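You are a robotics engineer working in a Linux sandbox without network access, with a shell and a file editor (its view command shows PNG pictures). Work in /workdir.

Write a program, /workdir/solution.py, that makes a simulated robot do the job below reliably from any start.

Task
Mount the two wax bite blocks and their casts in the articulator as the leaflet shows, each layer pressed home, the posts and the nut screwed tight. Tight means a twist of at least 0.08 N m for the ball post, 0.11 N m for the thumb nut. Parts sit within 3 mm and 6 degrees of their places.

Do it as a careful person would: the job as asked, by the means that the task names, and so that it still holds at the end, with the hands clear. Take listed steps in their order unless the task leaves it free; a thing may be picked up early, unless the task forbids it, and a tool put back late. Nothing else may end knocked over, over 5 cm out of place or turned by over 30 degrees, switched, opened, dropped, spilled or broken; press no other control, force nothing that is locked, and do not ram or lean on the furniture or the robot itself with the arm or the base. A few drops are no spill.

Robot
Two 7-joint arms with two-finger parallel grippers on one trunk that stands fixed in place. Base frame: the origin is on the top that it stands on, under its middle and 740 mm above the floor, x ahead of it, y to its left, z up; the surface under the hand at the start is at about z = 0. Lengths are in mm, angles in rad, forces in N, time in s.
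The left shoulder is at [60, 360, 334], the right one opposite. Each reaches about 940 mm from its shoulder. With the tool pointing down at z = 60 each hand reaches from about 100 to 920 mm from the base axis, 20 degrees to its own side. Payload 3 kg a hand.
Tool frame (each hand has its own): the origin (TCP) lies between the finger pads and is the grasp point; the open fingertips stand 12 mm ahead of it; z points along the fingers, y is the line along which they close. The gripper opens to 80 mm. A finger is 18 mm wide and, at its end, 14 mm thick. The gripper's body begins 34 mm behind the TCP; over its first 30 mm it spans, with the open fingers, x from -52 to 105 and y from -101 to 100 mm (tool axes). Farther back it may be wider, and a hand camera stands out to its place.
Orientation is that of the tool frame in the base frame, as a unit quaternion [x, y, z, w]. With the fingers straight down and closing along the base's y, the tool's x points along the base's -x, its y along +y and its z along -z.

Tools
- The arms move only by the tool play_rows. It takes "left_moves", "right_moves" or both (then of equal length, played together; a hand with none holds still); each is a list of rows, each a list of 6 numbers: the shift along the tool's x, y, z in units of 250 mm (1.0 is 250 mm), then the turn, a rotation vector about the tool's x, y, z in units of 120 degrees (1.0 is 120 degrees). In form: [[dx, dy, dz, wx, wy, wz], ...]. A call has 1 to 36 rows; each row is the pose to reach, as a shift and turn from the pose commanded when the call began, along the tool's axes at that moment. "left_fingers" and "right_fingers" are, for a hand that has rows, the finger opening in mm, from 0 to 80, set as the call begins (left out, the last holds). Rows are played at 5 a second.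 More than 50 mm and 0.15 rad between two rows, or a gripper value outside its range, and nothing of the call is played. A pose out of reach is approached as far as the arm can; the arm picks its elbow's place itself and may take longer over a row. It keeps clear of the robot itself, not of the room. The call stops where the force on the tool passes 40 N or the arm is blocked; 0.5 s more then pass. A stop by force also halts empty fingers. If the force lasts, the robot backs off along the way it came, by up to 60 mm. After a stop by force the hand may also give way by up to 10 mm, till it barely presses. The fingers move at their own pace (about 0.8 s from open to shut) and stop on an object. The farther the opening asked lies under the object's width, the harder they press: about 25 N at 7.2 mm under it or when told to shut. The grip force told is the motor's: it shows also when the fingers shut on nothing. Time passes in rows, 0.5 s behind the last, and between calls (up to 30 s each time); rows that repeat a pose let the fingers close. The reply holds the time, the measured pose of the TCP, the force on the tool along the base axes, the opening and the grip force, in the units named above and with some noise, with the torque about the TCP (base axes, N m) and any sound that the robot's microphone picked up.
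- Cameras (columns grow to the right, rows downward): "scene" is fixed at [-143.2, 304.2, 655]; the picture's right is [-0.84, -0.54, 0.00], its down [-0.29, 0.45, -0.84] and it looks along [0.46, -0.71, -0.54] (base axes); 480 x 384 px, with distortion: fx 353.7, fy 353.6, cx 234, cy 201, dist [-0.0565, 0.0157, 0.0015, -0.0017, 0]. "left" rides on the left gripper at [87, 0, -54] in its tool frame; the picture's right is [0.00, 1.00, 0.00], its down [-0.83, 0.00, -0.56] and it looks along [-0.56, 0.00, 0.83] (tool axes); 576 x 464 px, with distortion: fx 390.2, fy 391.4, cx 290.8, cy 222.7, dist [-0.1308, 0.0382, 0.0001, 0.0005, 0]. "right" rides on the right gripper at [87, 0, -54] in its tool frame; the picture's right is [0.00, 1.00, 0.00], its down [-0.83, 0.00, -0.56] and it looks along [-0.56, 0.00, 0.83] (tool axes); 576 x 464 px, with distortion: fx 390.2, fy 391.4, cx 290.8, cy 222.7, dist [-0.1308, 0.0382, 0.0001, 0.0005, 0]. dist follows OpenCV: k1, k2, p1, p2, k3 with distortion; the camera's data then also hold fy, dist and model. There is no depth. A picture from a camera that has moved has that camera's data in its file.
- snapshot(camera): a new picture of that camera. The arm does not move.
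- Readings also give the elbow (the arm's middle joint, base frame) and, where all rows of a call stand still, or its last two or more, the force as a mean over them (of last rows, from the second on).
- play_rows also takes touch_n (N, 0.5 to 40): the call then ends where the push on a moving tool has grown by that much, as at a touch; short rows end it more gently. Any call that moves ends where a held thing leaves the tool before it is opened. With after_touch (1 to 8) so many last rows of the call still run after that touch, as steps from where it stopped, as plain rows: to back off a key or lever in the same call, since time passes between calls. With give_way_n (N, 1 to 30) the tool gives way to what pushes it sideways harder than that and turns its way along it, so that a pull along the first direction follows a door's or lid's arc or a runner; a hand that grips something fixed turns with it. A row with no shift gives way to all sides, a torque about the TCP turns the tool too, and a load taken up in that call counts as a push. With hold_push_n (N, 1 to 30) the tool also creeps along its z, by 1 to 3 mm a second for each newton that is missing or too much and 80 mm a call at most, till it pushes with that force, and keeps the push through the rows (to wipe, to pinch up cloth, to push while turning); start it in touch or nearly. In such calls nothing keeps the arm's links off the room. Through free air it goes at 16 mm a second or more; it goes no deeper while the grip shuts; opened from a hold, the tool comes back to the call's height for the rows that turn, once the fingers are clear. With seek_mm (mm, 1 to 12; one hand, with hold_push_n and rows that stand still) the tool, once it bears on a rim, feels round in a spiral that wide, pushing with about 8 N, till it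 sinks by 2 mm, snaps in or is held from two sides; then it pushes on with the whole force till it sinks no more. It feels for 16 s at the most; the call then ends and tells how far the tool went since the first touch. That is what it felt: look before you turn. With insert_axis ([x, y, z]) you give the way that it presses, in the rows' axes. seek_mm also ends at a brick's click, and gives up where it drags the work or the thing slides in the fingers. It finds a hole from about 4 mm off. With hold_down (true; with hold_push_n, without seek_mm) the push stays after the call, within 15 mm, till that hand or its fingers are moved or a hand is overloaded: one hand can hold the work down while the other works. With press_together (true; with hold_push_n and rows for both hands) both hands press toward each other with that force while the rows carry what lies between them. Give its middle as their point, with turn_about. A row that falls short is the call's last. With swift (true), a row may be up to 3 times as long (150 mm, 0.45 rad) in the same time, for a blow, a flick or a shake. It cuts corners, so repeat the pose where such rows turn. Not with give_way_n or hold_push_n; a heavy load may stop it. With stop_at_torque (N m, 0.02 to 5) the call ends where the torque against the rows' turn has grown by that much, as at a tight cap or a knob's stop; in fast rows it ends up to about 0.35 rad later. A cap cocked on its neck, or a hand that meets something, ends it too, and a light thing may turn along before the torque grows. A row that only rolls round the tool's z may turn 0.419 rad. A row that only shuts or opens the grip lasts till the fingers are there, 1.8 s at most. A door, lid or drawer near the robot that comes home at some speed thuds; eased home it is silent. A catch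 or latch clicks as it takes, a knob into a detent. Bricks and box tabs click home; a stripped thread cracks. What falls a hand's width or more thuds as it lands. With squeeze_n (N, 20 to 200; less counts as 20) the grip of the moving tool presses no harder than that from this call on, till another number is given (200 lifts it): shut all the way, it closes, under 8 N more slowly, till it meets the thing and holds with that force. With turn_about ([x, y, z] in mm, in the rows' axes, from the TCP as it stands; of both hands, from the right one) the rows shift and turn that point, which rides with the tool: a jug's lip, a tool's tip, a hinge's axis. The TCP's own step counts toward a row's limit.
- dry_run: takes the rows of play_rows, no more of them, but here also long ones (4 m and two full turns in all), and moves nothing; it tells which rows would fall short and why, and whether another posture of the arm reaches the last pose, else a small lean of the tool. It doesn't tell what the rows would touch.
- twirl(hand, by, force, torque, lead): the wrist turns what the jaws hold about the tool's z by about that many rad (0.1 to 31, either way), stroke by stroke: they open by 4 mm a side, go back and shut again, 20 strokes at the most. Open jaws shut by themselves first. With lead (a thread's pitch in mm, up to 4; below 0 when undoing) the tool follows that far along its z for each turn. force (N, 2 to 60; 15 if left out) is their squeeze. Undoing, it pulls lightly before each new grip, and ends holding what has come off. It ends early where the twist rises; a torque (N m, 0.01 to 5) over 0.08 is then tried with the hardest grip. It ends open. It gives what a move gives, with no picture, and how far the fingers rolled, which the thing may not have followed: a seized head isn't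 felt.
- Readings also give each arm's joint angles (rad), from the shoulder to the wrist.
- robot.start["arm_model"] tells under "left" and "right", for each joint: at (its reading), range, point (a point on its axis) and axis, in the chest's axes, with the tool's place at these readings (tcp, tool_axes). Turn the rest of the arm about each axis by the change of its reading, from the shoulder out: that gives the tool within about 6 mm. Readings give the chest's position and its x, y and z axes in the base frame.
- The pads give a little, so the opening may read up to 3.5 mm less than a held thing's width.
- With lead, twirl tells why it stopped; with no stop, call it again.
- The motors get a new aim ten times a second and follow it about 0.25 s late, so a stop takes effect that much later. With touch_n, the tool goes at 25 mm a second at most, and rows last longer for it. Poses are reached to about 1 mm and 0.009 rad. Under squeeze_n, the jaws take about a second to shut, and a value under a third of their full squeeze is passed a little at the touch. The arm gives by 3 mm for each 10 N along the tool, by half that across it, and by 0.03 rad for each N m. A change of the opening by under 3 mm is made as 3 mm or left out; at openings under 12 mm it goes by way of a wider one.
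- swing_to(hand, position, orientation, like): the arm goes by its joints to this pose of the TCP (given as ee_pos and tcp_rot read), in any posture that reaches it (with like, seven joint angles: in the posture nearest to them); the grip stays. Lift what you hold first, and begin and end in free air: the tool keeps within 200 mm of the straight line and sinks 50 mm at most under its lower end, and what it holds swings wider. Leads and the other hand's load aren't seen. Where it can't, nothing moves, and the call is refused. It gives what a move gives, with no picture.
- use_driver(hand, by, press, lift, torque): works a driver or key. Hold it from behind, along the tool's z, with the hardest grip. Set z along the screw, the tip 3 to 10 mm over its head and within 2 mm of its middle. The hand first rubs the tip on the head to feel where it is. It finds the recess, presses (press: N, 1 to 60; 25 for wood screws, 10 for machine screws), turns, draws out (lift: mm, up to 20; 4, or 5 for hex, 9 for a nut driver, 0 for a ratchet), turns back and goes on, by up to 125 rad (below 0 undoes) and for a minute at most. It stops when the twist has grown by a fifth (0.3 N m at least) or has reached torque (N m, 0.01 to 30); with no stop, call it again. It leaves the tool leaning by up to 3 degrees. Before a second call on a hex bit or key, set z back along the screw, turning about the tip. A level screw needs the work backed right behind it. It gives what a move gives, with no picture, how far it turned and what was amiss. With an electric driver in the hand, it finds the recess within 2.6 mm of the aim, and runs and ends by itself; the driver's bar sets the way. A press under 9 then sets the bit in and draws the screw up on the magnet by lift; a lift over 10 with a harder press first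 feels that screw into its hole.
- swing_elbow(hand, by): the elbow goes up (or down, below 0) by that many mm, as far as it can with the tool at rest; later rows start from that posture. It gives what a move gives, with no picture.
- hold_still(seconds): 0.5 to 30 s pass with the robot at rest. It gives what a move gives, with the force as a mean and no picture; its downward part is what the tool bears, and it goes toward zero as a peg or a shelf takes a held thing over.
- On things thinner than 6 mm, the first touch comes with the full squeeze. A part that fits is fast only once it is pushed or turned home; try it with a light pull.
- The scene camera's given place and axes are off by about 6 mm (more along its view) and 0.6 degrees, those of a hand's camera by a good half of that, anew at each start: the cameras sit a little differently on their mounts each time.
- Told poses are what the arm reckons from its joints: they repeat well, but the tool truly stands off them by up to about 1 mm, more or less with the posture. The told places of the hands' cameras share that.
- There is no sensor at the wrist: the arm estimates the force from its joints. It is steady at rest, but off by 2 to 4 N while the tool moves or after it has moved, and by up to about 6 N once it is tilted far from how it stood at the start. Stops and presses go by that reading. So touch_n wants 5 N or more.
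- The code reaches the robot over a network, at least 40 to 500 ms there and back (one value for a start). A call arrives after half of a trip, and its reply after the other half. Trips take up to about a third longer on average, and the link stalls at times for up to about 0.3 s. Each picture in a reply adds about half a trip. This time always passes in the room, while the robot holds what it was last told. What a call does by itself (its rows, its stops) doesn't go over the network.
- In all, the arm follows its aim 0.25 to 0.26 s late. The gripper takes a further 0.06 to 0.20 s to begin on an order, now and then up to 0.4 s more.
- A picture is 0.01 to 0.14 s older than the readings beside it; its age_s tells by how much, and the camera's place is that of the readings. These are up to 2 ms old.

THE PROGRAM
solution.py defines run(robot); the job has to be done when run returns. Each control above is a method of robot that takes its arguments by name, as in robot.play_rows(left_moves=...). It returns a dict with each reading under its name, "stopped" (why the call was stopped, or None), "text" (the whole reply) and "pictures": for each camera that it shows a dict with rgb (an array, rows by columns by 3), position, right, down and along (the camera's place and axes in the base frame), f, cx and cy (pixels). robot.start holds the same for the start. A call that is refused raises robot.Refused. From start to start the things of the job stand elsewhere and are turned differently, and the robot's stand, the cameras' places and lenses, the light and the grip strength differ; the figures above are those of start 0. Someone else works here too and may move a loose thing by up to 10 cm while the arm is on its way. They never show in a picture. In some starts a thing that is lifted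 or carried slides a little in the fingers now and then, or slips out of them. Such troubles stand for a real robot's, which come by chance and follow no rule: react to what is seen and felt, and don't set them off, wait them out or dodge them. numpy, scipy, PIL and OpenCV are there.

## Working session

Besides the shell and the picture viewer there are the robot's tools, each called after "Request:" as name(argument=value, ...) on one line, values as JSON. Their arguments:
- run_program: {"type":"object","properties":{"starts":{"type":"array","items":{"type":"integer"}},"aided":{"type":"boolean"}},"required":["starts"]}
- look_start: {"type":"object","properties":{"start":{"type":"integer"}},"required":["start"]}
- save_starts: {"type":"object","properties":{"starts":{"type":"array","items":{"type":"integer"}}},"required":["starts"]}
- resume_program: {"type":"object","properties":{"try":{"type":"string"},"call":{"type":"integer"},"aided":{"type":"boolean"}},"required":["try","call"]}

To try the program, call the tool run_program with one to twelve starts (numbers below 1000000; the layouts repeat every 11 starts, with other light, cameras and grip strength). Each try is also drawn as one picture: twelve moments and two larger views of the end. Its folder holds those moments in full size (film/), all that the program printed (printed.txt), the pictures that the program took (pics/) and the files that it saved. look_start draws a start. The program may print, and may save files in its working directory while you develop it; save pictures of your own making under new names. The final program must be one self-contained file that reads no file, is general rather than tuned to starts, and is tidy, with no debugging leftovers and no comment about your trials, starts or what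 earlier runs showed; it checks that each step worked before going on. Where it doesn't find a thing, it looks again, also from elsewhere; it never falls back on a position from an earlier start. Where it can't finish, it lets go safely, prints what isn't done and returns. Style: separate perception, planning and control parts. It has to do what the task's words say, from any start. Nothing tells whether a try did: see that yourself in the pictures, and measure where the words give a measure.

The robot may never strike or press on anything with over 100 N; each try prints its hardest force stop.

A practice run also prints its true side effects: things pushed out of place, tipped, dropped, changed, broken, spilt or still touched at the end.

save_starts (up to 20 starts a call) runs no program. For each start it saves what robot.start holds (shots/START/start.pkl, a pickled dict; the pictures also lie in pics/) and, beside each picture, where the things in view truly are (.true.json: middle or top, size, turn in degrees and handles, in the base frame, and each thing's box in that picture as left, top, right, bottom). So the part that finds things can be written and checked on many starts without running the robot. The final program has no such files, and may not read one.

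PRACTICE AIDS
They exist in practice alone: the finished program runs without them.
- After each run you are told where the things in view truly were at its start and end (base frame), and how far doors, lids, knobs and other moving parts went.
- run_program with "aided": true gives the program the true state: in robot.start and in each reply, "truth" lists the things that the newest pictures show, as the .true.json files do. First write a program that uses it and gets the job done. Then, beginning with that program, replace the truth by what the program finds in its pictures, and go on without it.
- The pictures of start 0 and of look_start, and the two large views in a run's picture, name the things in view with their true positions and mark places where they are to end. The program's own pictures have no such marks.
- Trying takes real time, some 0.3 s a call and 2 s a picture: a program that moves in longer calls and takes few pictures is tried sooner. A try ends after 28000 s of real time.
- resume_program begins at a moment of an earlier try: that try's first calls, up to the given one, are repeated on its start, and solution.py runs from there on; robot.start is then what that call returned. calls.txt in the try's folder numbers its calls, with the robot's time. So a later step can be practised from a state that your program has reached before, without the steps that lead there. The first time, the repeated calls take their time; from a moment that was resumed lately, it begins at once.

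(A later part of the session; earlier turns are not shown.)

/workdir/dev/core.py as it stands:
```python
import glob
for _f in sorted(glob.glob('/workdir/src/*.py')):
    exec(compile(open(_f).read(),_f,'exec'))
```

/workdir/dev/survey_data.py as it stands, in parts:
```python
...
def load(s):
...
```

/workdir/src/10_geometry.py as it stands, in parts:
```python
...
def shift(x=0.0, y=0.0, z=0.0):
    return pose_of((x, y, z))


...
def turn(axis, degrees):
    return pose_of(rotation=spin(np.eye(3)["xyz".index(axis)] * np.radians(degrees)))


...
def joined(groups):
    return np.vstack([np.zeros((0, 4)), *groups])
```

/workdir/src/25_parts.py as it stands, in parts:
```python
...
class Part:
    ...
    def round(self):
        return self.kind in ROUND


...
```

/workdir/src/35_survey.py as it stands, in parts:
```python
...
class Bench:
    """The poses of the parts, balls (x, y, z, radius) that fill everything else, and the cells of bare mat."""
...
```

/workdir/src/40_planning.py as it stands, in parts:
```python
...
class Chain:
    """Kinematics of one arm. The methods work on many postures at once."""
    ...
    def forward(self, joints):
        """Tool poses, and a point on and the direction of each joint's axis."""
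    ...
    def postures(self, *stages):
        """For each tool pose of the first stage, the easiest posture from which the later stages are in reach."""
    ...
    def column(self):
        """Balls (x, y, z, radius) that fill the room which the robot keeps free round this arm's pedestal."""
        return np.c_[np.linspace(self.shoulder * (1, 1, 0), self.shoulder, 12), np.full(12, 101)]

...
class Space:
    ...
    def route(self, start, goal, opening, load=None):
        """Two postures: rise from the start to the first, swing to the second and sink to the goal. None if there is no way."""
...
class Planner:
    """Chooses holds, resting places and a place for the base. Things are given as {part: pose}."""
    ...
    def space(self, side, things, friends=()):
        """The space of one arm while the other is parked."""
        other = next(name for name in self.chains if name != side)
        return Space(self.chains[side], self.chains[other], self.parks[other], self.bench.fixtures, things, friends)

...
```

```bash
cd /workdir; cat src/33_detect.py src/35_survey.py; cat /tmp/t.sh; cat /tmp/p.py; cat /tmp/v.py
```

```text
# ----------------------------------------------------------------------------------------------
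# Perception, part 2: finding the parts by their colours and shapes
# ----------------------------------------------------------------------------------------------

# Logarithms of red over green and of blue over green, counted from those of the mat.
HUES = {"mat": (0, 0), "grey": (0.16, 0.08), "teal": (-0.085, 0.05), "wax": (0.88, 0.32), "blue": (-0.29, 0.51),
        "brass": (0.29, -0.4), "wood": (0.26, -0.15), "stone": (-0.03, 0.25), "orange": (0.9, -0.4)}
# The hue of each part, and the height at which it shows its outline from above.
LOOKS = {"base": ("grey", 10), "top arm": ("grey", 14), "white plate": ("grey", 18), "incisal table": ("grey", 10),
         "horseshoe cast": ("teal", 14), "keyed cast": ("teal", 17), "horseshoe block": ("wax", 8),
         "palate block": ("wax", 14), "blue plate": ("blue", 20), "thumb nut": ("brass", 11), "rack": ("wood", 30)}
CELL = 2.0
GRID = np.stack(np.meshgrid(np.arange(0, 640, CELL), np.arange(-900, 900, CELL), indexing="ij"), -1)


def hue_of(view):
    red, green, blue = np.log(cv2.GaussianBlur(view.rgb, (0, 0), 1.2) + 6).transpose(2, 0, 1)
    return np.dstack([red - green, blue - green])


def mat_hue(views):
    """The hue in which one camera shows the mat: the commonest among the greenest third of its pictures."""
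    hues = np.vstack([hue_of(view)[::4, ::4].reshape(-1, 2) for view in views])
    centre = np.median(hues[hues[:, 0] < np.quantile(hues[:, 0], 0.33)], axis=0)
    for _ in range(8):
        centre = hues[np.linalg.norm(hues - centre, axis=1) < 0.06].mean(0)
    return centre


def filled(size, triangles):
    mask = np.zeros(size[::-1], np.uint8)
    for triangle in np.rint(triangles * 4).astype(np.int32):
        cv2.fillConvexPoly(mask, triangle, 1, shift=2)
    return mask


def silhouette(view, mesh, pose):
    return filled(view.size, view.project(apply(pose, mesh.points))[mesh.faces])


def disc(radius):
    return cv2.getStructuringElement(cv2.MORPH_ELLIPSE, (2 * int(radius) + 1,) * 2)


def own_fingers(view):
    return finger_mesh(view.opening), view.tool


def radius_of(mesh):
    return float(np.linalg.norm(mesh.points[:, :2], axis=1).max())


class Overview:
    """Pictures from above, as (view, hue of the mat in it), and what they tell about each cell of the grid."""

    def __init__(self, shots):
        self.views, self.shares, self.unhidden = [view for view, _ in shots], [], []
        for view, mat in shots:
            misfit = ((hue_of(view)[:, :, None] - mat - list(HUES.values())) ** 2).sum(-1)
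            shares = np.exp(-(misfit - misfit.min(-1, keepdims=True)) / 0.003)
            shares = (shares / shares.sum(-1, keepdims=True)).astype(np.float32)
            self.shares.append(dict(zip(HUES, shares.transpose(2, 0, 1))))
            self.unhidden.append(1 - cv2.dilate(silhouette(view, *own_fingers(view)), disc(12)).astype(np.float32))

    def plan(self, images, z):
        """One image for each view, laid onto the plane at this height with the steepest view on top; NaN where unseen."""
        points, total, weights = np.dstack([GRID, np.full(GRID.shape[:2], z)]), 0, 0
        for view, image, unhidden in zip(self.views, images, self.unhidden):
            pixels = view.project(points)
            weight = view.inside(pixels) * sample(unhidden, pixels) * unit(view.camera[:3, 3] - points)[..., 2] ** 24
            total, weights = total + weight * sample(image, pixels), weights + weight
        return (total / np.where(weights > 1e-12, weights, np.nan)).astype(np.float32)

    def guesses(self, kind, count=3):
        """The (match, pose) pairs where a patch of the part's hue and outline lies on the mat."""
        (hue, z), mesh = LOOKS[kind], MESHES[kind]
        own, mat = (self.plan([shares[name] for shares in self.shares], z) for name in (hue, "mat"))
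        inner, outer = np.nan_to_num(own, nan=0.4), np.nan_to_num((1 - own + mat) / 2, nan=0.4)
        middle = int(radius_of(mesh) / CELL) + 6
        yaws, matches = range(0, 1 if kind in ROUND else 360, 10), []
        for yaw in yaws:
            corners = apply(turn("z", yaw), mesh.points)[:, 1::-1] / CELL + middle
            shape = filled((2 * middle + 1,) * 2, corners[mesh.faces])
            core, rim = cv2.erode(shape, disc(1)), cv2.dilate(shape, disc(4)) - cv2.dilate(shape, disc(1))
            matches.append(cv2.filter2D(inner, -1, core / core.sum()) * cv2.filter2D(outer, -1, rim / rim.sum()))
        best, index, found = np.max(matches, 0), np.argmax(matches, 0), []
        while len(found) < count and best.max() > 0.35:
            cell = np.unravel_index(best.argmax(), best.shape)
            found.append((float(best[cell]), shift(*GRID[cell]) @ turn("z", yaws[index[cell]])))
            best[np.linalg.norm(GRID - GRID[cell], axis=-1) < 40] = 0
        return found

    def fit(self, mesh, guess, doubt, hiders=(), count=2):
        """Fit a mesh in the views that look down on it most steeply."""
        views = [view for view in self.views if view.inside(view.project(guess[:3, 3]), 10)]
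        views.sort(key=lambda view: unit(guess[:3, 3] - view.camera[:3, 3])[2])
        return fit_edges([(view, mesh, [own_fingers(view), *hiders]) for view in views[:count]], guess, doubt)

    def mat(self, bodies):
        """The share of bare mat in each cell, if these (mesh, pose) bodies were taken away."""
        covers = [cv2.dilate(sum(silhouette(view, *body) for body in bodies), disc(6)) > 0 for view in self.views]
        return self.plan([np.maximum(shares["mat"], cover) for shares, cover in zip(self.shares, covers)], 0)


# ----------------------------------------------------------------------------------------------
# Perception, part 3: what stands where
# ----------------------------------------------------------------------------------------------

TRUNK = np.c_[np.linspace((-30, 0, 0), (-90, 0, 500), 12), np.full(12, 65)]
LEAFLET_LEAN, LEAFLET_HEIGHT = 30.0, 270.0


def best_fit(fits):
    return max(fits, key=lambda fit: fit.support)


def camera_correction(views):
    """How a hand camera truly sits on its mount, told from where the finger pads show in pictures from one pose."""
    tool, camera = views[0].tool, views[0].camera
    scenes = [(view, finger_mesh(view.opening, (FINGER_PAD,)), []) for view in views]
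    offsets = itertools.product((-5, 0, 5), (-9, -3, 3, 9), (-10, 0, 10))
    guesses = [camera @ shift(*offset) @ inverse(camera) @ tool for offset in offsets]
    fit = best_fit(fit_edges(scenes, guess, (2, 2, 4, 0.05, 0.05, 0.05), frame=camera) for guess in guesses)
    fit = fit_edges(scenes, fit.pose, (3, 3, 5, 0.25, 0.25, 0.3), frame=camera, search=False)
    return replace(fit, pose=inverse(CAMERA_MOUNT) @ inverse(fit.pose) @ camera)


def fit_widening(scenes, guess, doubt, frame=None):
    """Fit near the guess, and farther from it if that finds clearly more edges."""
    near, far = (fit_edges(scenes, guess, np.multiply(doubt, scale), frame) for scale in (1, 3))
    if far.support > near.support + 0.05:
        return best_fit([near, fit_edges(scenes, far.pose, doubt, frame)])
    return near


def measure_held(view, part, in_hand):
    """The pose of a held part in the tool frame."""
    doubt = (1.2, 1, 0.5, 2, 2, 0) if part.kind in RACK_HOLES else (2, 1, 1, 2.5, 2, 2)
    fit = fit_widening([(view, part.mesh, [own_fingers(view)])], view.tool @ in_hand, doubt, view.tool)
    if fit.support < 0.33:
        raise Setback(f"the {part.name} does not sit in the fingers as it was taken")
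    return inverse(view.tool) @ fit.pose


def standing_doubt(part, reach):
    """How far a part that stands on the bench or in the rack may be off a guess."""
    lean = {"post": 0.5, "incisal pin": 2.5}.get(part.kind, 0.1)
    return reach, reach, 0.5, lean, lean, 0 if part.round else 1.5 * reach


def union_mesh(parts):
    return Mesh(*[apply(part.seat, loft) for part in parts for loft in part.mesh.lofts])


def room_map(free, balls):
    """For each cell of the grid, how far it is to a cell that is not free or lies under a ball."""
    free = free.astype(np.uint8)
    for row, column, radius in np.rint(np.c_[balls[:, :2] - GRID[0, 0], balls[:, 3] + 1] / CELL).astype(int).tolist():
        cv2.circle(free, (column, row), radius, 0, -1)
    return cv2.distanceTransform(free, cv2.DIST_L2, 5) * CELL


def in_map(cells, points):
    index = np.clip(np.rint((points - GRID[0, 0]) / CELL).astype(int), 0, np.subtract(cells.shape, 1))
    return cells[index[..., 0], index[..., 1]]


class Bench:
    """The poses of the parts, balls (x, y, z, radius) that fill everything else, and the cells of bare mat."""

    def __init__(self, pedestals):
        self.pedestals = pedestals
        self.things, self.fixtures, self.bare = {}, TRUNK, np.zeros(GRID.shape[:2], bool)

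    # From above

    def survey(self, overview, mounted):
        """Find the articulator with its mounted parts, the loose parts, and what else is in the way."""
        built, loose = [BASE, *mounted], [part for part in LEAFLET if part not in mounted]
        base = self.find_stand(overview, BASE, union_mesh(built))
        found = {part: base @ part.seat for part in built}
        if any(part.kind in RACK_HOLES for part in loose):
            found[RACK] = self.find_stand(overview, RACK, RACK.mesh)
        hiders = [(part.mesh, pose) for part, pose in found.items()]
        finds = [(match + overview_fit.support, part, overview_fit.pose) for part in loose
                 for match, guess in self.guesses(overview, part, found)
                 for overview_fit in [overview.fit(part.mesh, guess, standing_doubt(part, 3), hiders)]]
        for merit, part, pose in sorted(finds, key=lambda find: -find[0]):
            if merit > 1.22 and part not in found and all(distance(pose, found.get(other, NOWHERE)) > 15 for other in loose):
                found[part] = self.by_keys(overview, part, pose)
        missing = [part.name for part in loose if part not in found]
        if missing:
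            raise NotFound(f"not found: the {' and the '.join(missing)}")
        self.things.update(found)
        self.map_room(overview.mat([(part.mesh, pose) for part, pose in self.things.items()]))

    def find_stand(self, overview, part, mesh):
        guesses = [pose for _, pose in overview.guesses(part.kind)] + ([self.things[part]] if part in self.things else [])
        fit = best_fit([Fit(NOWHERE), *(overview.fit(mesh, guess, standing_doubt(part, 3)) for guess in guesses)])
        if fit.support < 0.5:
            raise NotFound(f"not found: the {part.name}")
        return fit.pose

    def guesses(self, overview, part, found):
        """The (match, pose) pairs that are worth a fit: by hue and shape or in the rack, and where it was left."""
        if part.kind in RACK_HOLES:
            guesses = [(0.65, found[RACK] @ shift(0, y, 6)) for y in RACK_HOLES[part.kind]]
        else:
            guesses = overview.guesses(part.kind)
        if part in self.things and on_articulator(part, self.things):
            guesses.append((0.75, found[BASE] @ inverse(self.things[BASE]) @ self.things[part]))
        return guesses

    @staticmethod
    def by_keys(overview, part, pose):
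        """A plate looks the same when turned half round, but for its keys."""
        if part.kind not in KEY_MARKS:
            return pose
        ways = [overview.fit(part.mesh, pose @ turn("z", yaw), standing_doubt(part, 3)).pose for yaw in (0, 180)]
        return max(ways, key=lambda way: overview.fit(KEY_MARKS[part.kind], way, (0.7, 0.7, 0.3, 0.1, 0.1, 2)).support)

    def map_room(self, mat):
        """The leaflet leans back from the far end of the mat. Other things are taken to be low near the articulator
        and tall away from it."""
        base, (x, y) = self.things[BASE][:2, 3], GRID.transpose(2, 0, 1)
        self.bare = mat > 0.5
        foot = np.median((x * self.bare).max(0)[np.abs(y[0] - base[1]) < 180])
        along, z = (side.ravel() for side in np.meshgrid(np.arange(-700, 700, 15), np.arange(0, LEAFLET_HEIGHT, 12)))
        leaflet = np.c_[foot + 11 + z * np.tan(np.radians(LEAFLET_LEAN)), along, z, np.full(len(z), 10)]
        taken = cv2.morphologyEx((mat < 0.5).astype(np.uint8), cv2.MORPH_OPEN, disc(2))
        cells = GRID[::6, ::6][taken[::6, ::6] > 0]
        cells = cells[(cells[:, 0] < foot - 10) & (cdist(cells, self.pedestals[:, :2]).min(1) > 100)]
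        heights = np.clip(1.5 * (np.linalg.norm(cells - base, axis=1) - 350), 30, 240)
        tops = np.c_[cells, heights - 9, np.full(len(cells), 9)]
        self.fixtures = joined([TRUNK, leaflet, tops, tops[heights > 100] * (1, 1, 0.55, 1)])

    def free_spots(self, part, *layouts):
        """Poses on the mat in which the part has most room in all of these layouts, the best first."""
        balls = joined([self.pedestals, self.fixtures, *(placed_balls(other.mesh, pose) for things in layouts
                                                         for other, pose in without(things, part).items())])
        balls = balls[balls[:, 2] < 200]
        to_any, to_tall = room_map(self.bare, balls), room_map(np.ones_like(self.bare), balls[balls[:, 2] + balls[:, 3] > 55])
        spots = GRID[::5, ::5][to_any[::5, ::5] > 10]
        spots, found = spots[np.linalg.norm(spots - self.things[BASE][:2, 3], axis=1) < 400], []
        for yaw in (0,) if part.round else yaw_of(self.things[part]) + np.arange(0, 360, 45):
            room = in_map(to_any, spots[:, None] + placed_balls(part.mesh, turn("z", yaw))[:, :2]).min(1)
            merit = np.where(room > 8, np.minimum(room, 30) + np.minimum(in_map(to_tall, spots), 125) / 2, 0)
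            for rank in range(8):
                if merit.max(initial=0) > 0:
                    spot = spots[merit.argmax()]
                    found.append((rank, -merit.max(), shift(*spot) @ turn("z", yaw)))
                    merit[np.linalg.norm(spots - spot, axis=1) < 45] = 0
        return [pose for *_, pose in sorted(found, key=lambda item: item[:2])]

    # From close by

    def hiders(self, view, part):
        return [own_fingers(view), *((other.mesh, pose) for other, pose in without(self.things, part).items()
                                     if distance(pose, self.things[part]) < 200)]

    def locate(self, view, part, doubt=None, pivot=0.0):
        """Measure a part near where it is taken to be; its lean is in doubt about a point so far up its axis."""
        guess = self.things[part]
        fit = fit_widening([(view, part.mesh, self.hiders(view, part))], guess, doubt or standing_doubt(part, 2.5),
                           guess @ shift(z=pivot))
        if fit.support < 0.4:
            raise Setback(f"the {part.name} is not where it was")
        self.things[part] = fit.pose
        return fit.pose

    def locate_articulator(self, view, part):
        """Measure the base together with what has been mounted on it before this part."""
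        scene = (view, union_mesh(before(part)), [own_fingers(view), (part.mesh, self.things[part])])
        fit = fit_edges([scene], at_height(level(self.things[BASE]), 0.2), (2, 2, 0.7, 0.05, 0.05, 1))
        if fit.support < 0.36:
            raise Setback("the articulator is not where it was")
        self.things.update({other: level(fit.pose) @ other.seat for other in before(part)})

    def inspect(self, view, part):
        """Measure a part that has been put on the articulator, and the articulator in the same picture."""
        self.locate_articulator(view, part)
        if part is PIN:
            return self.locate(view, PIN, (1, 1, 1, 1.5, 1.5, 0), PIN.lead_in - 8)
        return self.locate(view, part, (1, 1, 2, 1, 1, 0 if part.round else 2))
#!/bin/bash
# compact trace: t.sh RUN from-pattern lines
grep -v "fit locate_articulator s=0.[5-9]\| take \|put_on\|come_clear\|grasp w" /workdir/runs/$1/trace.txt | sed -n "/$2/,\$p" | sed 's/; the commanded pose.*//; s/towards_mounting [a-z -]*\. -> //; s/  */ /g' | cut -c1-${4:-210} | head -${3:-60}
import re
def sub(f,a,b,n=1):
    s=open('/workdir/src/'+f).read(); assert s.count(a)>=1,(f,a[:60]); assert n==0 or s.count(a)==n,(f,a[:60],s.count(a)); open('/workdir/src/'+f,'w').write(s.replace(a,b))
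def cut(f,start,end,new):
    s=open('/workdir/src/'+f).read(); i=s.index(start); j=s.index(end,i) if end else len(s); open('/workdir/src/'+f,'w').write(s[:i]+new+s[j:])
import pickle,sys; sys.path.insert(0,'/workdir/dev')
from show import sheet
L=pickle.load(open(f'/workdir/runs/{sys.argv[1]}/log.pkl','rb')); idx=[int(a) for a in sys.argv[2:]] or range(len(L))
print(len(L),[l['n'] for l in L])
sheet([L[i]['pic']['rgb'][...,:3] for i in idx],2,'/tmp/a.png')
```

```bash
cd /workdir; cat src/20_models.py src/30_vision.py
```

```text
# ----------------------------------------------------------------------------------------------
# The kit. In a part's frame x runs across, y to the rear and z up from where the part rests.
# ----------------------------------------------------------------------------------------------

KEYS = ((18, 13), (-18, 13), (0, -16))
STUDS = ((50, 64), (-50, 64))
PEG = (0, -68)
PLATE_OUTLINE = mirrored([(0, -29), (15.3, -27.9), (24.1, -24.9), (30.1, -19.9), (33.7, -12.8), (34.9, 0),
                          (33.7, 12.8), (30.1, 19.9), (24.1, 24.9), (15.3, 27.9), (0, 29)])
CAST_OUTLINE = mirrored([(0, -30.4), (19, -24.9), (33, 2), (33, 20), (25, 28.5)])
CAST_ARCH = [(0, -22), (8.5, -18.4), (15, -9.6), (19.6, 1), (22, 11), (23.5, 23.5)]
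WAX_ARCH = [(0, -15.2), (7.6, -12), (14.3, -4.6), (18.7, 5.3), (21.6, 15.5), (23.5, 27.4)]


def keys(z, places=KEYS):
    return [lathe([(3.5, z), (3.2, z + 2.5), (2, z + 5)], x, y, 10) for x, y in places]


def spot(radius, z, x=0, y=0):
    return lathe([(radius, z), (radius, z + 0.05)], x, y, 12)


def heel(side):
    angles = np.arange(8) * np.pi / 4
    return [np.c_[side * (x + half_width * np.cos(angles)), np.full(8, y), z + half_height * np.sin(angles)]
            for x, half_width, y, z, half_height in ((23.1, 13.2, 21, 15.1, 7.6), (23.8, 9.9, 29, 14.6, 4.9),
                                                     (24.2, 5.5, 33.6, 11.6, 5.5))]


MESHES = {
    "base": Mesh(
        slab(rounded(mirrored([(22, -90), (40, -20), (40, 35), (66, 46), (66, 80)]), 4), 3.5, 13, (0, 60)),
        spot(6.8, 13), *keys(13), lathe([(3.9, 13), (3.6, 16), (2.2, 19)], *PEG, 10),
        *[lathe([(3, 13), (3, 21.5), (2, 22.5)], x, y, 10) for x, y in STUDS]),
    "white plate": Mesh(prism(PLATE_OUTLINE, [(1, 0), (1, 6.5), (0.93, 13.5), (0.99, 19), (0.985, 20)]), *keys(20)),
    "horseshoe cast": Mesh(
        prism(CAST_OUTLINE, [(1, 0), (1, 6.8)]), heel(1), heel(-1),
        sweep(CAST_ARCH, [(8.2, 6.6), (12.8, 14.9), (12.1, 17.6), (-7.9, 19.8), (-12.2, 15), (-8.1, 6.7)]),
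        sweep(CAST_ARCH, [(6.4, 19.4), (4.8, 24.9), (3, 26.4), (-3.8, 26.4), (-4.3, 25.3), (-7.7, 19.6)], 0.9, 17)),
    "horseshoe block": Mesh(
        sweep(WAX_ARCH, [(9.3, 0.9), (8.3, 5.8), (-7.9, 6.5), (-9.6, 1.2)]),
        sweep(WAX_ARCH, [(8.2, 5.8), (5.7, 13), (5.9, 17), (4.4, 20.2), (-5, 20.2), (-6.4, 17), (-6, 12), (-8, 5.8)], 0.93)),
    "palate block": Mesh(
        sweep(WAX_ARCH, [(9.3, 20.1), (7, 15.5), (-6.1, 11.8), (-9.5, 19.7)]),
        sweep(WAX_ARCH, [(6.7, 15.5), (4.9, 3.2), (4.2, 0.8), (-4.6, 0.8), (-6.4, 3.5), (-6.6, 13.1)], 0.94),
        [np.c_[np.array([15.1, 6.3, -6.3, -15.1]) * scale, np.full(4, y), [19.2, 20, 20, 19.2]]
         for scale, y in ((0.3, -8), (1, 26))]),
    "keyed cast": Mesh(
        prism(CAST_OUTLINE, [(1, 8.8), (1, 21.3)]), *keys(21.3),
        sweep([(0, -20), (7, -17.5), (13, -11), (17.5, -2), (20.5, 9), (22, 21)],
              [(6.5, 8.8), (4.5, 2), (0, 0), (-4.5, 2), (-6.5, 8.8)], 1, 11)),
    "blue plate": Mesh(
        prism(PLATE_OUTLINE, [(0.99, 0), (1, 1.5), (1, 6.5), (0.91, 10), (0.99, 14.8)]),
        prism(PLATE_OUTLINE, [(1, 14.8), (1, 20.2)]), *keys(20.2, [(0, 18)]),
        lathe([(3, 20.2), (3, 36), (2, 37)], sides=10)),
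    "post": Mesh(lathe([(9, 0), (9, 66), (9.4, 66.5), (9.4, 93), (3, 101), (3, 107), (4.3, 108.5), (5, 111),
                        (4.3, 113.5), (2.5, 115.3), (0.5, 116)])),
    "incisal table": Mesh(lathe([(14.7, 0), (14.5, 9.5), (16, 9.6), (16, 13)], sides=28)),
    "top arm": Mesh(
        slab(rounded(mirrored([(12, -81), (16, -30), (16, 40), (62, 52), (62, 76)]), 3), 9.2, 17, (0, 60)),
        *[spot(3.4, 17, 0, y) for y in (0, 18, PEG[1])], lathe([(8.8, 0), (8.8, 9.2)], *PEG, 12),
        *[lathe([(10.2, 0), (10.2, 9.2)], x, y, 12) for x, y in STUDS]),
    "thumb nut": Mesh(lathe([(8, 0), (8, 4), (13.1, 4.1), (13.1, 14.8)], sides=24), spot(3.2, 14.8)),
    "incisal pin": Mesh(lathe([(0.8, 0), (2.9, 5), (2.9, 113), (7, 113.1), (7, 127)], sides=14)),
    "rack": Mesh(block((-22, 22), (-78, 78), (0, 34))),
}


# ----------------------------------------------------------------------------------------------
# The hand, in the tool frame
# ----------------------------------------------------------------------------------------------

DOWN = turn("y", 180)
PAD_CENTRE = 3.0
PALM_BOXES = np.array([
    ((-19, -100, -60), (19, 100, -35)), ((-25, -102, -112), (25, 102, -60)), ((-31, -45, -112), (31, 45, -60)),
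    ((-52, -19, -84), (0, 19, -45)), ((-47, -30, -190), (47, 30, -110)), ((-33, -47, -190), (33, 47, -110)),
    ((-38, -93, -162), (38, 0, -112)), ((-6, 0, -127), (6, 104, -110))], float)
CAMERA_BOXES = np.array([
    ((0, -8, -100), (55, 8, -78)), ((55, -8, -90), (80, 8, -66)),
    ((76, -18, -84), (105, 18, -47)), ((100, -18, -76), (114, 18, -58))], float)
HAND_BOXES = np.vstack([PALM_BOXES, CAMERA_BOXES])
FINGER_PAD = ((8.7, 0.1, 9.6, -5.6), (8.5, 0.2, 9.6, 9.7), (5.8, 0.2, 10.2, 11.9))
FINGER_BACK = ((8.8, 9.6, 14.4, -5.8), (8.7, 9.5, 14.3, 8.5), (7.3, 9.8, 14.5, 10.8))
FINGER_SHANK = ((10, 23, 33, -34), (9.2, 8.2, 15.5, -5.9))


def finger_mesh(opening, pieces=(FINGER_PAD, FINGER_BACK, FINGER_SHANK)):
    return Mesh(*[[[(x, side * (opening / 2 + y), z) for x, y in ((w, inner), (w, outer), (-w, outer), (-w, inner))]
                   for w, inner, outer, z in piece] for piece in pieces for side in (1, -1)])


def finger_boxes(opening):
    one = np.array([((-9, 0, -6), (9, 14.5, 12)), ((-10, 8, -20), (10, 24, -6)), ((-10, 16, -34), (10, 33, -20))])
    one = one + (0, opening / 2, 0)
    return np.vstack([one, np.sort(one * (1, -1, 1), axis=1)])


def gripper_boxes(opening):
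    return np.vstack([HAND_BOXES, finger_boxes(opening)])


# ----------------------------------------------------------------------------------------------
# Perception, part 1: pictures, and the fit of a mesh to the edges in them
# ----------------------------------------------------------------------------------------------

CAMERA_MOUNT = pose_of((87.0, 0.0, -54.0), Rotation.from_matrix(
    [[0, -0.8266, -0.5628], [1, 0, 0], [0, -0.5628, 0.8266]]).as_matrix())


class View:
    """A picture with its camera. The correction is the camera's true pose in its told frame; the opening is that
    of the fingers which show in it."""

    def __init__(self, picture, correction, opening):
        axes = np.array([picture["right"], picture["down"], picture["along"]], float).T
        told = pose_of(picture["position"], Rotation.from_matrix(axes).as_matrix())
        self.camera = told @ correction
        self.tool = told @ inverse(CAMERA_MOUNT)
        self.opening = opening
        self.rgb = np.asarray(picture["rgb"])[..., :3].astype(np.float32)
        self.focal = np.array([picture["f"], picture.get("fy", picture["f"])], float)
        self.centre = np.array([picture["cx"], picture["cy"]], float)
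        self.lens = np.array(picture.get("dist", np.zeros(5)), float)
        self.size = np.array(self.rgb.shape[1::-1])
        self.tones = cv2.GaussianBlur(np.sqrt(self.rgb + 8) * 20, (0, 0), 0.6)

    def project(self, points):
        local = apply(inverse(self.camera), points)
        x, y = np.moveaxis(np.clip(local[..., :2] / np.maximum(local[..., 2:], 1.0), -1.5, 1.5), -1, 0)
        k1, k2, p1, p2, k3 = self.lens
        r2 = x * x + y * y
        radial = 1 + r2 * (k1 + r2 * (k2 + r2 * k3))
        bent = np.stack([x * radial + 2 * p1 * x * y + p2 * (r2 + 2 * x * x),
                         y * radial + 2 * p2 * x * y + p1 * (r2 + 2 * y * y)], -1)
        return bent * self.focal + self.centre

    def rays(self, pixels):
        matrix = np.array([[self.focal[0], 0, self.centre[0]], [0, self.focal[1], self.centre[1]], [0, 0, 1]])
        flat = cv2.undistortPoints(np.asarray(pixels, float).reshape(-1, 1, 2), matrix, self.lens)[:, 0]
        return unit(np.c_[flat, np.ones(len(flat))] @ self.camera[:3, :3].T)

    def on_plane(self, pixels, z):
        rays, origin = self.rays(pixels), self.camera[:3, 3]
        return origin + rays * ((z - origin[2]) / np.minimum(rays[:, 2:], -1e-3))

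    def inside(self, pixels, margin=3):
        return ((pixels >= margin) & (pixels <= self.size - 1 - margin)).all(-1)

    def hidden(self, points, bodies):
        """Which points have one of the (mesh, pose) bodies between them and the camera."""
        origin = self.camera[:3, 3]
        rays = (points - origin).astype(np.float32)
        limit = 1 + 0.6 / np.linalg.norm(rays, axis=1, keepdims=True)
        hidden = np.zeros(len(points), bool)
        for mesh, pose in bodies:
            corners = (apply(pose, mesh.points) - origin)[mesh.faces]
            corners = corners[np.linalg.det(corners) < -1e-3]
            a, b, c = (rays @ row.T for row in np.linalg.inv(corners).astype(np.float32).transpose(2, 0, 1))
            hidden |= ((np.minimum(np.minimum(a, b), c) > 0) & (a + b + c > limit)).any(1)
        return hidden


def sample(image, pixels):
    pixels = pixels.astype(np.float32)
    return cv2.remap(image, pixels[..., 0], pixels[..., 1], cv2.INTER_LINEAR, borderMode=cv2.BORDER_REPLICATE)


@dataclass
class Outline:
    """Points on the edges of a mesh that a view should show."""
    edges: np.ndarray
    shares: np.ndarray
    points: np.ndarray
    pixels: np.ndarray
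    normals: np.ndarray


def outline(view, mesh, pose, others=(), spacing=4.0):
    eye = apply(inverse(pose), view.camera[:3, 3])
    facing = (((eye - mesh.points[mesh.faces[:, 0]]) * mesh.normals).sum(1) > 0)[mesh.edge_faces]
    edges = mesh.edges[(facing[:, 0] != facing[:, 1]) | (mesh.creases & facing.all(1))]
    ends = view.project(apply(pose, mesh.points))[edges]
    lengths = np.linalg.norm(ends[:, 1] - ends[:, 0], axis=1)
    reached = np.cumsum(lengths)
    spacing = min(spacing, reached[-1] / 24)
    marks = np.arange(spacing / 2, reached[-1], spacing)
    index = np.searchsorted(reached, marks)
    edges, shares = edges[index], (1 - (reached[index] - marks) / lengths[index])[:, None]
    first, second = mesh.points[edges].transpose(1, 0, 2)
    points = first + shares * (second - first)
    pixels = view.project(apply(pose, points))
    along = unit(view.project(apply(pose, points + unit(second - first) * 0.2)) - pixels)
    keep = view.inside(pixels, 4)
    keep[keep] = ~view.hidden(apply(pose, points[keep]), [(mesh, pose), *others])
    return Outline(edges[keep], shares[keep], points[keep], pixels[keep], along[keep, ::-1] * (1, -1))


def edge_profiles(view, pixels, normals, reach):
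    """Strength of the edge across each normal, at whole pixel offsets from -reach to reach."""
    across = pixels[:, None] + normals[:, None] * np.arange(-reach - 1, reach + 2)[:, None]
    along = (normals[:, ::-1] * (1, -1))[:, None]
    tones = sum(sample(view.tones, across + along * step) for step in (-1.5, 0, 1.5)) / 3
    slope = (tones[:, 2:] - tones[:, :-2]) / 2
    grey = slope.mean(-1, keepdims=True)
    strength = np.sqrt(grey[..., 0] ** 2 + 3 * ((slope - grey) ** 2).mean(-1))
    return strength * view.inside(across[:, 1:-1], 1)


def edge_peaks(profiles):
    """Offsets, to a fraction of a pixel, and weights (0 to 1) of the edges in the profiles."""
    left, middle, right = profiles[:, :-2], profiles[:, 1:-1], profiles[:, 2:]
    peak = (middle > left) & (middle >= right)
    fraction = np.where(peak, (left - right) / np.minimum(2 * (left - 2 * middle + right), -1e-6), 0)
    offsets = np.arange(middle.shape[1]) - middle.shape[1] // 2 + fraction
    nearby = maximum_filter1d(middle, 7, axis=1)
    return offsets, peak * middle ** 2 / (middle ** 2 + 9) * middle / np.maximum(nearby, 1e-6)


def nudge(step):
    """Pose of a small step: three shifts, then three turns in degrees."""
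    return pose_of(step[:3], spin(np.radians(step[3:])))


@dataclass
class Fit:
    pose: np.ndarray
    support: float = 0.0
    count: int = 0
    spread: np.ndarray = field(default_factory=lambda: np.full(6, np.inf))


def fit_edges(scenes, pose, doubt, frame=None, search=True):
    """Move a mesh from a guessed pose onto the edges of the pictures.

    A scene is (view, mesh, bodies that may hide it). Doubt is the standard deviation of the guess for
    three shifts and three turns in the given frame, by default the mesh's own.
    """
    frame = pose if frame is None else frame
    local, doubt = inverse(frame) @ pose, np.maximum(np.asarray(doubt, float), 1e-4)

    def measure(step, reach, spacing):
        moved, slopes, profiles = frame @ nudge(step) @ local, [], []
        for view, mesh, others in scenes:
            line = outline(view, mesh, moved, others, spacing)
            if len(line.points):
                poses = [frame @ nudge(step + 0.01 * way) @ local for way in np.eye(6)]
                moves = np.stack([view.project(apply(p, line.points)) - line.pixels for p in poses], 1) / 0.01
                slopes.append((moves * line.normals[:, None]).sum(-1) * doubt)
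                span = reach or int(np.clip(2.5 * np.linalg.norm(slopes[-1], axis=1).max(), 8, 60))
                profiles.append(edge_profiles(view, line.pixels, line.normals, span))
        if sum(map(len, slopes)) < 12:
            return None, None
        width = max(profile.shape[1] for profile in profiles)
        return np.vstack(slopes), np.vstack([np.pad(p, ((0, 0), ((width - p.shape[1]) // 2,) * 2)) for p in profiles])

    step = np.zeros(6)
    for stage, widths in enumerate(((3.0, 2.0, 1.5), (1.5, 1.0, 1.0), (1.0, 0.8, 0.8))):
        if stage == 0 and search:
            slopes, profiles = measure(step, None, 6.0)
            if slopes is None:
                return Fit(pose)
            step = doubt * search_edges(slopes, edge_peaks(profiles)[1])
        slopes, profiles = measure(step, 9, 3.0)
        if slopes is None:
            return Fit(pose)
        change, support, covariance = settle_edges(slopes, *edge_peaks(profiles), step / doubt, widths)
        step = step + doubt * change
    return Fit(rigid(frame @ nudge(step) @ local), support, len(slopes), doubt * np.sqrt(np.diag(covariance)))


def search_edges(slopes, weights):
    """The step, in units of doubt, that brings most outline points onto edges; found by a narrowing random search."""
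    random, middle, rows = np.random.default_rng(0), weights.shape[1] // 2, np.arange(len(weights))
    best, sway = np.zeros((1, 6)), np.median(np.linalg.norm(slopes, axis=1))
    for scale, tries in ((1.2, 4000), (0.35, 60), (0.12, 60), (0.05, 60)):
        blur = float(np.clip(0.3 * scale * sway, 1.0, 4.0))
        merit = np.minimum(gaussian_filter1d(weights ** 2, blur, axis=1, mode="constant") * blur * 2.5, 1.0)
        steps = np.vstack([best, (best[:, None] + scale * random.standard_normal((len(best), tries, 6))).reshape(-1, 6)])
        columns = np.clip(np.rint(steps @ slopes.T).astype(int) + middle, 0, 2 * middle)
        score = merit[rows, columns].mean(1) - 0.004 * (steps ** 2).sum(1)
        best = steps[np.argsort(-score)[:30]]
    return best[0]


def settle_edges(slopes, offsets, weights, start, widths):
    """Least squares with soft matches between outline points and edges, in units of doubt."""
    change = np.zeros(6)
    for width in np.repeat(widths, 3):
        match = weights * np.exp(-0.5 * ((offsets - (slopes @ change)[:, None]) / width) ** 2)
        found = match.sum(1)
        target = (match * offsets).sum(1) / np.maximum(found, 1e-9)
        trust = found / (found + 0.25) / max(1.0, len(slopes) / 60) / (0.6 * width) ** 2
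        normal = slopes.T @ (slopes * trust[:, None]) + np.eye(6)
        change = np.linalg.solve(normal, slopes.T @ (trust * target) - start)
    near = np.abs(offsets - (slopes @ change)[:, None]) < 1.5
    return change, float((weights * near).max(1).mean()), np.linalg.inv(normal)
```

```bash
cd /workdir; cat > /tmp/rt.py <<'EOF'
import sys,pickle,time; sys.path.insert(0,'/workdir/dev')
from core import *
import glob
s=pickle.load(open(sorted(glob.glob('/workdir/shots/*/start.pkl'))[0],'rb'))
chains={k:Chain(s,k) for k in('left','right')}
b=Bench(joined(c.column() for c in chains.values()))
P=Planner(chains,b)
for side,sg in(('left',1),('right',-1)):
    sp=P.space(side,{})
    for xy in((300,-160),(250,-100),(200,0),(450,-460),(300,100)):
        for yaw in(0,90,180):
            j,c=chains[side].postures(shift(*xy,70)@turn('z',yaw)@DOWN)
            if not np.isfinite(c[0]): print(side,xy,yaw,'no'); continue
            t=time.time(); w=sp.route(P.parks[side],j[0],80)
            print(side,xy,yaw,None if w is None else np.round(chains[side].forward(w)[0][:,:3,3]).tolist(),f'{time.time()-t:.1f}s')
EOF
python /tmp/rt.py
```

```text
left (300, -160) 0 [[280.0, 360.0, 700.0], [300.0, -160.0, 70.0]] 0.0s
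left (300, -160) 90 [[280.0, 360.0, 700.0], [300.0, -160.0, 70.0]] 0.0s
left (300, -160) 180 [[280.0, 360.0, 700.0], [300.0, -160.0, 70.0]] 0.0s
left (250, -100) 0 [[280.0, 360.0, 700.0], [250.0, -100.0, 70.0]] 0.0s
left (250, -100) 90 [[280.0, 360.0, 700.0], [250.0, -100.0, 70.0]] 0.0s
left (250, -100) 180 [[280.0, 360.0, 700.0], [250.0, -100.0, 70.0]] 0.0s
left (200, 0) 0 [[280.0, 360.0, 700.0], [200.0, 0.0, 70.0]] 0.0s
left (200, 0) 90 [[280.0, 360.0, 700.0], [200.0, -0.0, 70.0]] 0.0s
left (200, 0) 180 [[280.0, 360.0, 700.0], [200.0, 0.0, 70.0]] 0.0s
left (450, -460) 0 no
left (450, -460) 90 no
left (450, -460) 180 no
left (300, 100) 0 [[280.0, 360.0, 700.0], [300.0, 100.0, 70.0]] 0.0s
left (300, 100) 90 [[280.0, 360.0, 700.0], [300.0, 100.0, 70.0]] 0.0s
left (300, 100) 180 [[280.0, 360.0, 700.0], [300.0, 100.0, 70.0]] 0.0s
right (300, -160) 0 [[280.0, -360.0, 700.0], [300.0, -160.0, 70.0]] 0.0s
right (300, -160) 90 [[280.0, -360.0, 700.0], [300.0, -160.0, 70.0]] 0.0s
right (300, -160) 180 [[280.0, -360.0, 700.0], [300.0, -160.0, 70.0]] 0.0s
right (250, -100) 0 [[280.0, -360.0, 700.0], [250.0, -100.0, 70.0]] 0.0s
right (250, -100) 90 [[280.0, -360.0, 700.0], [250.0, -100.0, 70.0]] 0.0s
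right (250, -100) 180 [[280.0, -360.0, 700.0], [250.0, -100.0, 70.0]] 0.0s
right (200, 0) 0 [[280.0, -360.0, 700.0], [200.0, -0.0, 70.0]] 0.0s
right (200, 0) 90 [[280.0, -360.0, 700.0], [200.0, -0.0, 70.0]] 0.0s
right (200, 0) 180 [[280.0, -360.0, 700.0], [200.0, -0.0, 70.0]] 0.0s
right (450, -460) 0 [[280.0, -360.0, 700.0], [450.0, -460.0, 70.0]] 0.0s
right (450, -460) 90 [[280.0, -360.0, 700.0], [450.0, -460.0, 70.0]] 0.0s
right (450, -460) 180 [[280.0, -360.0, 700.0], [450.0, -460.0, 70.0]] 0.0s
right (300, 100) 0 [[280.0, -360.0, 700.0], [300.0, 100.0, 70.0]] 0.0s
right (300, 100) 90 [[280.0, -360.0, 700.0], [300.0, 100.0, 70.0]] 0.0s
right (300, 100) 180 [[280.0, -360.0, 700.0], [300.0, 100.0, 70.0]] 0.0s
```

Request:
run_program(starts=[44,46,49,40], aided=true)

```text
start 44: the program ran to its end; ended at 1851 s after 678 calls; force stops 0; side effects: none; picture: runs/034_start44/film.png
truly, at the start (base frame, mm): articulator base middle [262.0, -453.0, 12.0], turned -86.0 degrees; articulator top arm middle [475.0, -462.0, 9.0], turned 0.0 degrees; incisal pin middle [270.0, -672.0, 69.0], turned -90.0 degrees; white-topped mounting plate middle [184.0, -316.0, 13.0], turned -89.0 degrees; horseshoe master cast middle [315.0, -329.0, 14.0], turned -90.0 degrees; horseshoe bite block middle [400.0, -329.0, 10.0], turned -84.0 degrees; palate bite block middle [239.0, -591.0, 10.0], turned -95.0 degrees; keyed master cast middle [336.0, -592.0, 13.0], turned -76.0 degrees; blue-topped mounting plate middle [434.0, -611.0, 19.0], turned -103.0 degrees; ball post middle [163.0, -673.0, 64.0], turned 90.0 degrees; ball post middle [218.0, -672.0, 64.0], turned 90.0 degrees; incisal table middle [155.0, -234.0, 7.0], turned 80.0 degrees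; thumb nut middle [301.0, -236.0, 8.0], turned 99.0 degrees; flasking leaflet middle [642.0, 145.0, 133.0], turned -90.0 degrees; flask lid middle [490.0, -30.0, 6.0], turned -90.0 degrees; clamp spring middle [491.0, 90.0, 21.0], turned -90.0 degrees
truly, at the end (base frame, mm): articulator base middle [398.0, -462.0, 12.0], turned -86.0 degrees; articulator top arm middle [247.0, -461.0, 26.0], turned -49.0 degrees; incisal pin middle [278.0, -731.0, 25.0], turned 51.0 degrees; white-topped mounting plate middle [403.0, -462.0, 26.0], turned -85.0 degrees; horseshoe master cast middle [402.0, -462.0, 47.0], turned -85.0 degrees; horseshoe bite block middle [397.0, -462.0, 63.0], turned -85.0 degrees; palate bite block middle [397.0, -462.0, 84.0], turned -84.0 degrees; keyed master cast middle [402.0, -462.0, 100.0], turned -86.0 degrees; blue-topped mounting plate middle [245.0, -462.0, 27.0], turned -48.0 degrees; ball post middle [463.0, -407.0, 71.0], turned 175.0 degrees; ball post middle [471.0, -507.0, 71.0], turned -132.0 degrees; incisal table middle [335.0, -467.0, 20.0], turned 3.0 degrees
Trying again: the top arm is not where it was.
Stopped: not found: the incisal pin. Not done: incisal pin.
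1850s 12 snaps 6 pops 0 thuds whip 0,-0,0 y1 | horc 0,-0,0 y1 | horb -0,-0,-1 y1 | palb 0,-0,0 y2 | keyc 0,-0,-0 y0 | blup -11,-158,-106 y38 t167 | posp -0,1,0 | posp -0,-0,0 | inct 1,-0,0 | topa -13,-154,-120 y37 t167 | thun -12,-154,-136 t167 | incp 260,-75,-28 t107

start 46: the program ran to its end; ended at 1687 s after 741 calls; force stops 0; side effects: none; picture: runs/034_start46/film.png
truly, at the start (base frame, mm): articulator base middle [259.0, -172.0, 12.0], turned -89.0 degrees; articulator top arm middle [475.0, -162.0, 9.0], turned 0.0 degrees; incisal pin middle [359.0, -383.0, 69.0], turned -85.0 degrees; white-topped mounting plate middle [151.0, -41.0, 13.0], turned -83.0 degrees; horseshoe master cast middle [329.0, -13.0, 14.0], turned -83.0 degrees; horseshoe bite block middle [450.0, -10.0, 10.0], turned -72.0 degrees; palate bite block middle [179.0, -301.0, 10.0], turned -105.0 degrees; keyed master cast middle [315.0, -300.0, 13.0], turned -74.0 degrees; blue-topped mounting plate middle [469.0, -296.0, 19.0], turned -90.0 degrees; ball post middle [252.0, -393.0, 64.0], turned 95.0 degrees; ball post middle [307.0, -387.0, 64.0], turned 95.0 degrees; incisal table middle [250.0, 11.0, 7.0], turned 70.0 degrees; thumb nut middle [364.0, 63.0, 8.0], turned 88.0 degrees; bite leaflet middle [648.0, -182.0, 133.0], turned -89.0 degrees; post holder middle [307.0, -387.0, 17.0], turned -85.0 degrees; orange towel middle [251.0, -583.0, 18.0], its own corners [[272.0, -569.0, 3.0], [321.0, -685.0, 12.0], [185.0, -613.0, 6.0], [235.0, -440.0, 3.0]], 34% lying open
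truly, at the end (base frame, mm): articulator base middle [257.0, -172.0, 12.0], turned -89.0 degrees; articulator top arm middle [260.0, -172.0, 128.0], turned -90.0 degrees; incisal pin middle [359.0, -383.0, 69.0], turned -85.0 degrees; white-topped mounting plate middle [262.0, -172.0, 26.0], turned -89.0 degrees; horseshoe master cast middle [261.0, -172.0, 47.0], turned -89.0 degrees; horseshoe bite block middle [256.0, -170.0, 64.0], turned -94.0 degrees; palate bite block middle [256.0, -170.0, 84.0], turned -94.0 degrees; keyed master cast middle [261.0, -171.0, 100.0], turned -95.0 degrees; blue-topped mounting plate middle [262.0, -171.0, 127.0], turned -95.0 degrees; ball post middle [326.0, -121.0, 71.0], turned 86.0 degrees; ball post middle [327.0, -221.0, 71.0], turned -151.0 degrees; incisal table middle [194.0, -173.0, 20.0], turned 1.0 degrees; thumb nut middle [262.0, -171.0, 144.0], turned 144.0 degrees
Trying again: the articulator is not where it was.
Trying again: the articulator is not where it was.
Trying again: the articulator is not where it was.
Trying again: the articulator is not where it was.
Trying again: the articulator is not where it was.
Trying again: the articulator is not where it was.
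Trying again: the articulator is not where it was.
Stopped: the articulator is not where it was. Not done: thumb nut, incisal pin.
1687s 9 snaps 3 pops 0 thuds whip 0,-0,-0 y0 | horc 0,-0,-0 y0 | horb -2,-0,-1 y-5 | palb -2,-0,-0 y-5 | keyc -1,0,-0 y-6 | blup -1,0,-1 y-6 | posp 0,0,-0 | posp 0,1,-0 | inct -0,-0,-0 | topa 0,0,-1 y-1 | thun -1,0,-1 | incp 213,161,-20 t3

start 49: the program ran to its end; ended at 1732 s after 730 calls; force stops 0; side effects: none; picture: runs/034_start49/film.png
truly, at the start (base frame, mm): articulator base middle [303.0, -149.0, 12.0], turned -89.0 degrees; articulator top arm middle [475.0, -162.0, 9.0], turned 0.0 degrees; incisal pin middle [372.0, -380.0, 69.0], turned -92.0 degrees; white-topped mounting plate middle [158.0, -69.0, 13.0], turned -94.0 degrees; horseshoe master cast middle [329.0, -21.0, 14.0], turned -93.0 degrees; horseshoe bite block middle [475.0, -29.0, 10.0], turned -77.0 degrees; palate bite block middle [164.0, -193.0, 10.0], turned -66.0 degrees; keyed master cast middle [314.0, -291.0, 13.0], turned -85.0 degrees; blue-topped mounting plate middle [464.0, -320.0, 19.0], turned -90.0 degrees; ball post middle [265.0, -376.0, 64.0], turned 88.0 degrees; ball post middle [320.0, -378.0, 64.0], turned 88.0 degrees; incisal table middle [373.0, 49.0, 7.0], turned 89.0 degrees; thumb nut middle [322.0, 63.0, 8.0], turned 86.0 degrees; bite leaflet middle [642.0, -160.0, 133.0], turned -90.0 degrees; orange towel middle [251.0, -583.0, 18.0], its own corners [[272.0, -569.0, 3.0], [321.0, -685.0, 12.0], [185.0, -613.0, 6.0], [235.0, -440.0, 3.0]], 34% lying open; post holder middle [320.0, -378.0, 17.0], turned -92.0 degrees
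truly, at the end (base frame, mm): articulator base middle [304.0, -148.0, 12.0], turned -90.0 degrees; articulator top arm middle [306.0, -149.0, 128.0], turned -89.0 degrees; incisal pin middle [372.0, -380.0, 69.0], turned -92.0 degrees; white-topped mounting plate middle [309.0, -148.0, 26.0], turned -90.0 degrees; horseshoe master cast middle [308.0, -148.0, 47.0], turned -90.0 degrees; horseshoe bite block middle [303.0, -148.0, 64.0], turned -91.0 degrees; palate bite block middle [303.0, -148.0, 85.0], turned -91.0 degrees; keyed master cast middle [308.0, -148.0, 101.0], turned -92.0 degrees; blue-topped mounting plate middle [309.0, -148.0, 127.0], turned -92.0 degrees; ball post middle [372.0, -97.0, 71.0], turned 128.0 degrees; ball post middle [373.0, -197.0, 71.0], turned -122.0 degrees; incisal table middle [241.0, -148.0, 20.0], turned -42.0 degrees; thumb nut middle [309.0, -148.0, 144.0], turned -63.0 degrees
Trying again: the left arm cannot get there.
Trying again: the articulator is not where it was.
Trying again: the articulator is not where it was.
Trying again: the articulator is not where it was.
Trying again: the articulator is not where it was.
Trying again: the articulator is not where it was.
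Trying again: the articulator is not where it was.
Trying again: the articulator is not where it was.
Stopped: the articulator is not where it was. Not done: thumb nut, incisal pin.
1732s 8 snaps 2 pops 0 thuds whip 0,0,0 y0 | horc 0,0,0 y0 | horb -0,-0,0 y-1 | palb -0,-0,0 y-1 | keyc 0,-0,1 y-2 | blup 0,0,0 y-2 | posp -1,0,0 | posp -1,-1,0 | inct 0,0,0 | topa 1,-1,0 y1 | thun 0,0,0 | incp 232,131,-20 t3

start 40: the program ran to its end; ended at 450 s after 259 calls; force stops 0; side effects: none; picture: runs/034_start40/film.png
truly, at the start (base frame, mm): articulator base middle [272.0, -153.0, 12.0], turned -88.0 degrees; articulator top arm middle [475.0, -162.0, 9.0], turned 0.0 degrees; incisal pin middle [344.0, -370.0, 69.0], turned -87.0 degrees; white-topped mounting plate middle [178.0, -25.0, 13.0], turned -72.0 degrees; horseshoe master cast middle [329.0, -7.0, 14.0], turned -96.0 degrees; horseshoe bite block middle [417.0, -26.0, 10.0], turned -107.0 degrees; palate bite block middle [127.0, -206.0, 10.0], turned -66.0 degrees; keyed master cast middle [334.0, -283.0, 13.0], turned -86.0 degrees; blue-topped mounting plate middle [424.0, -332.0, 19.0], turned -103.0 degrees; ball post middle [237.0, -375.0, 64.0], turned 93.0 degrees; ball post middle [292.0, -372.0, 64.0], turned 93.0 degrees; incisal table middle [175.0, 51.0, 7.0], turned 79.0 degrees; thumb nut middle [418.0, 82.0, 8.0], turned 111.0 degrees; bite leaflet middle [647.0, -173.0, 133.0], turned -90.0 degrees; orange towel middle [251.0, -583.0, 18.0], its own corners [[272.0, -569.0, 3.0], [321.0, -685.0, 12.0], [185.0, -613.0, 6.0], [235.0, -440.0, 3.0]], 34% lying open; post holder middle [292.0, -372.0, 17.0], turned -87.0 degrees
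truly, at the end (base frame, mm): articulator base middle [272.0, -153.0, 12.0], turned -88.0 degrees; articulator top arm middle [475.0, -162.0, 9.0], turned 0.0 degrees; incisal pin middle [344.0, -370.0, 69.0], turned -87.0 degrees; white-topped mounting plate middle [277.0, -153.0, 26.0], turned -88.0 degrees; horseshoe master cast middle [276.0, -153.0, 47.0], turned -88.0 degrees; horseshoe bite block middle [271.0, -154.0, 64.0], turned -88.0 degrees; palate bite block middle [271.0, -154.0, 84.0], turned -88.0 degrees; keyed master cast middle [277.0, -154.0, 100.0], turned -88.0 degrees; blue-topped mounting plate middle [278.0, -154.0, 127.0], turned -88.0 degrees; ball post middle [268.0, -381.0, 78.0], turned 87.0 degrees; ball post middle [294.0, -371.0, 64.0], turned 92.0 degrees; incisal table middle [175.0, 51.0, 7.0], turned 79.0 degrees; thumb nut middle [418.0, 82.0, 8.0], turned 111.0 degrees
Trying again: there is no free way for the left arm.
Stopped: not found: the second ball post. Not done: first ball post, second ball post, incisal table, top arm, thumb nut, incisal pin.
450s 6 snaps 0 pops 0 thuds whip 0,-0,0 y0 | horc 0,-0,0 y0 | horb 1,-0,-1 y0 | palb 1,-0,0 y0 | keyc 1,1,-0 y0 | blup 1,1,-0 y0 | posp 169,-55,-7 t3 | posp 269,-55,-7 t3 | inct -207,-27,-13 | topa 14,198,-120 y88 | thun -230,149,-136 | incp 219,127,-20 t3
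```

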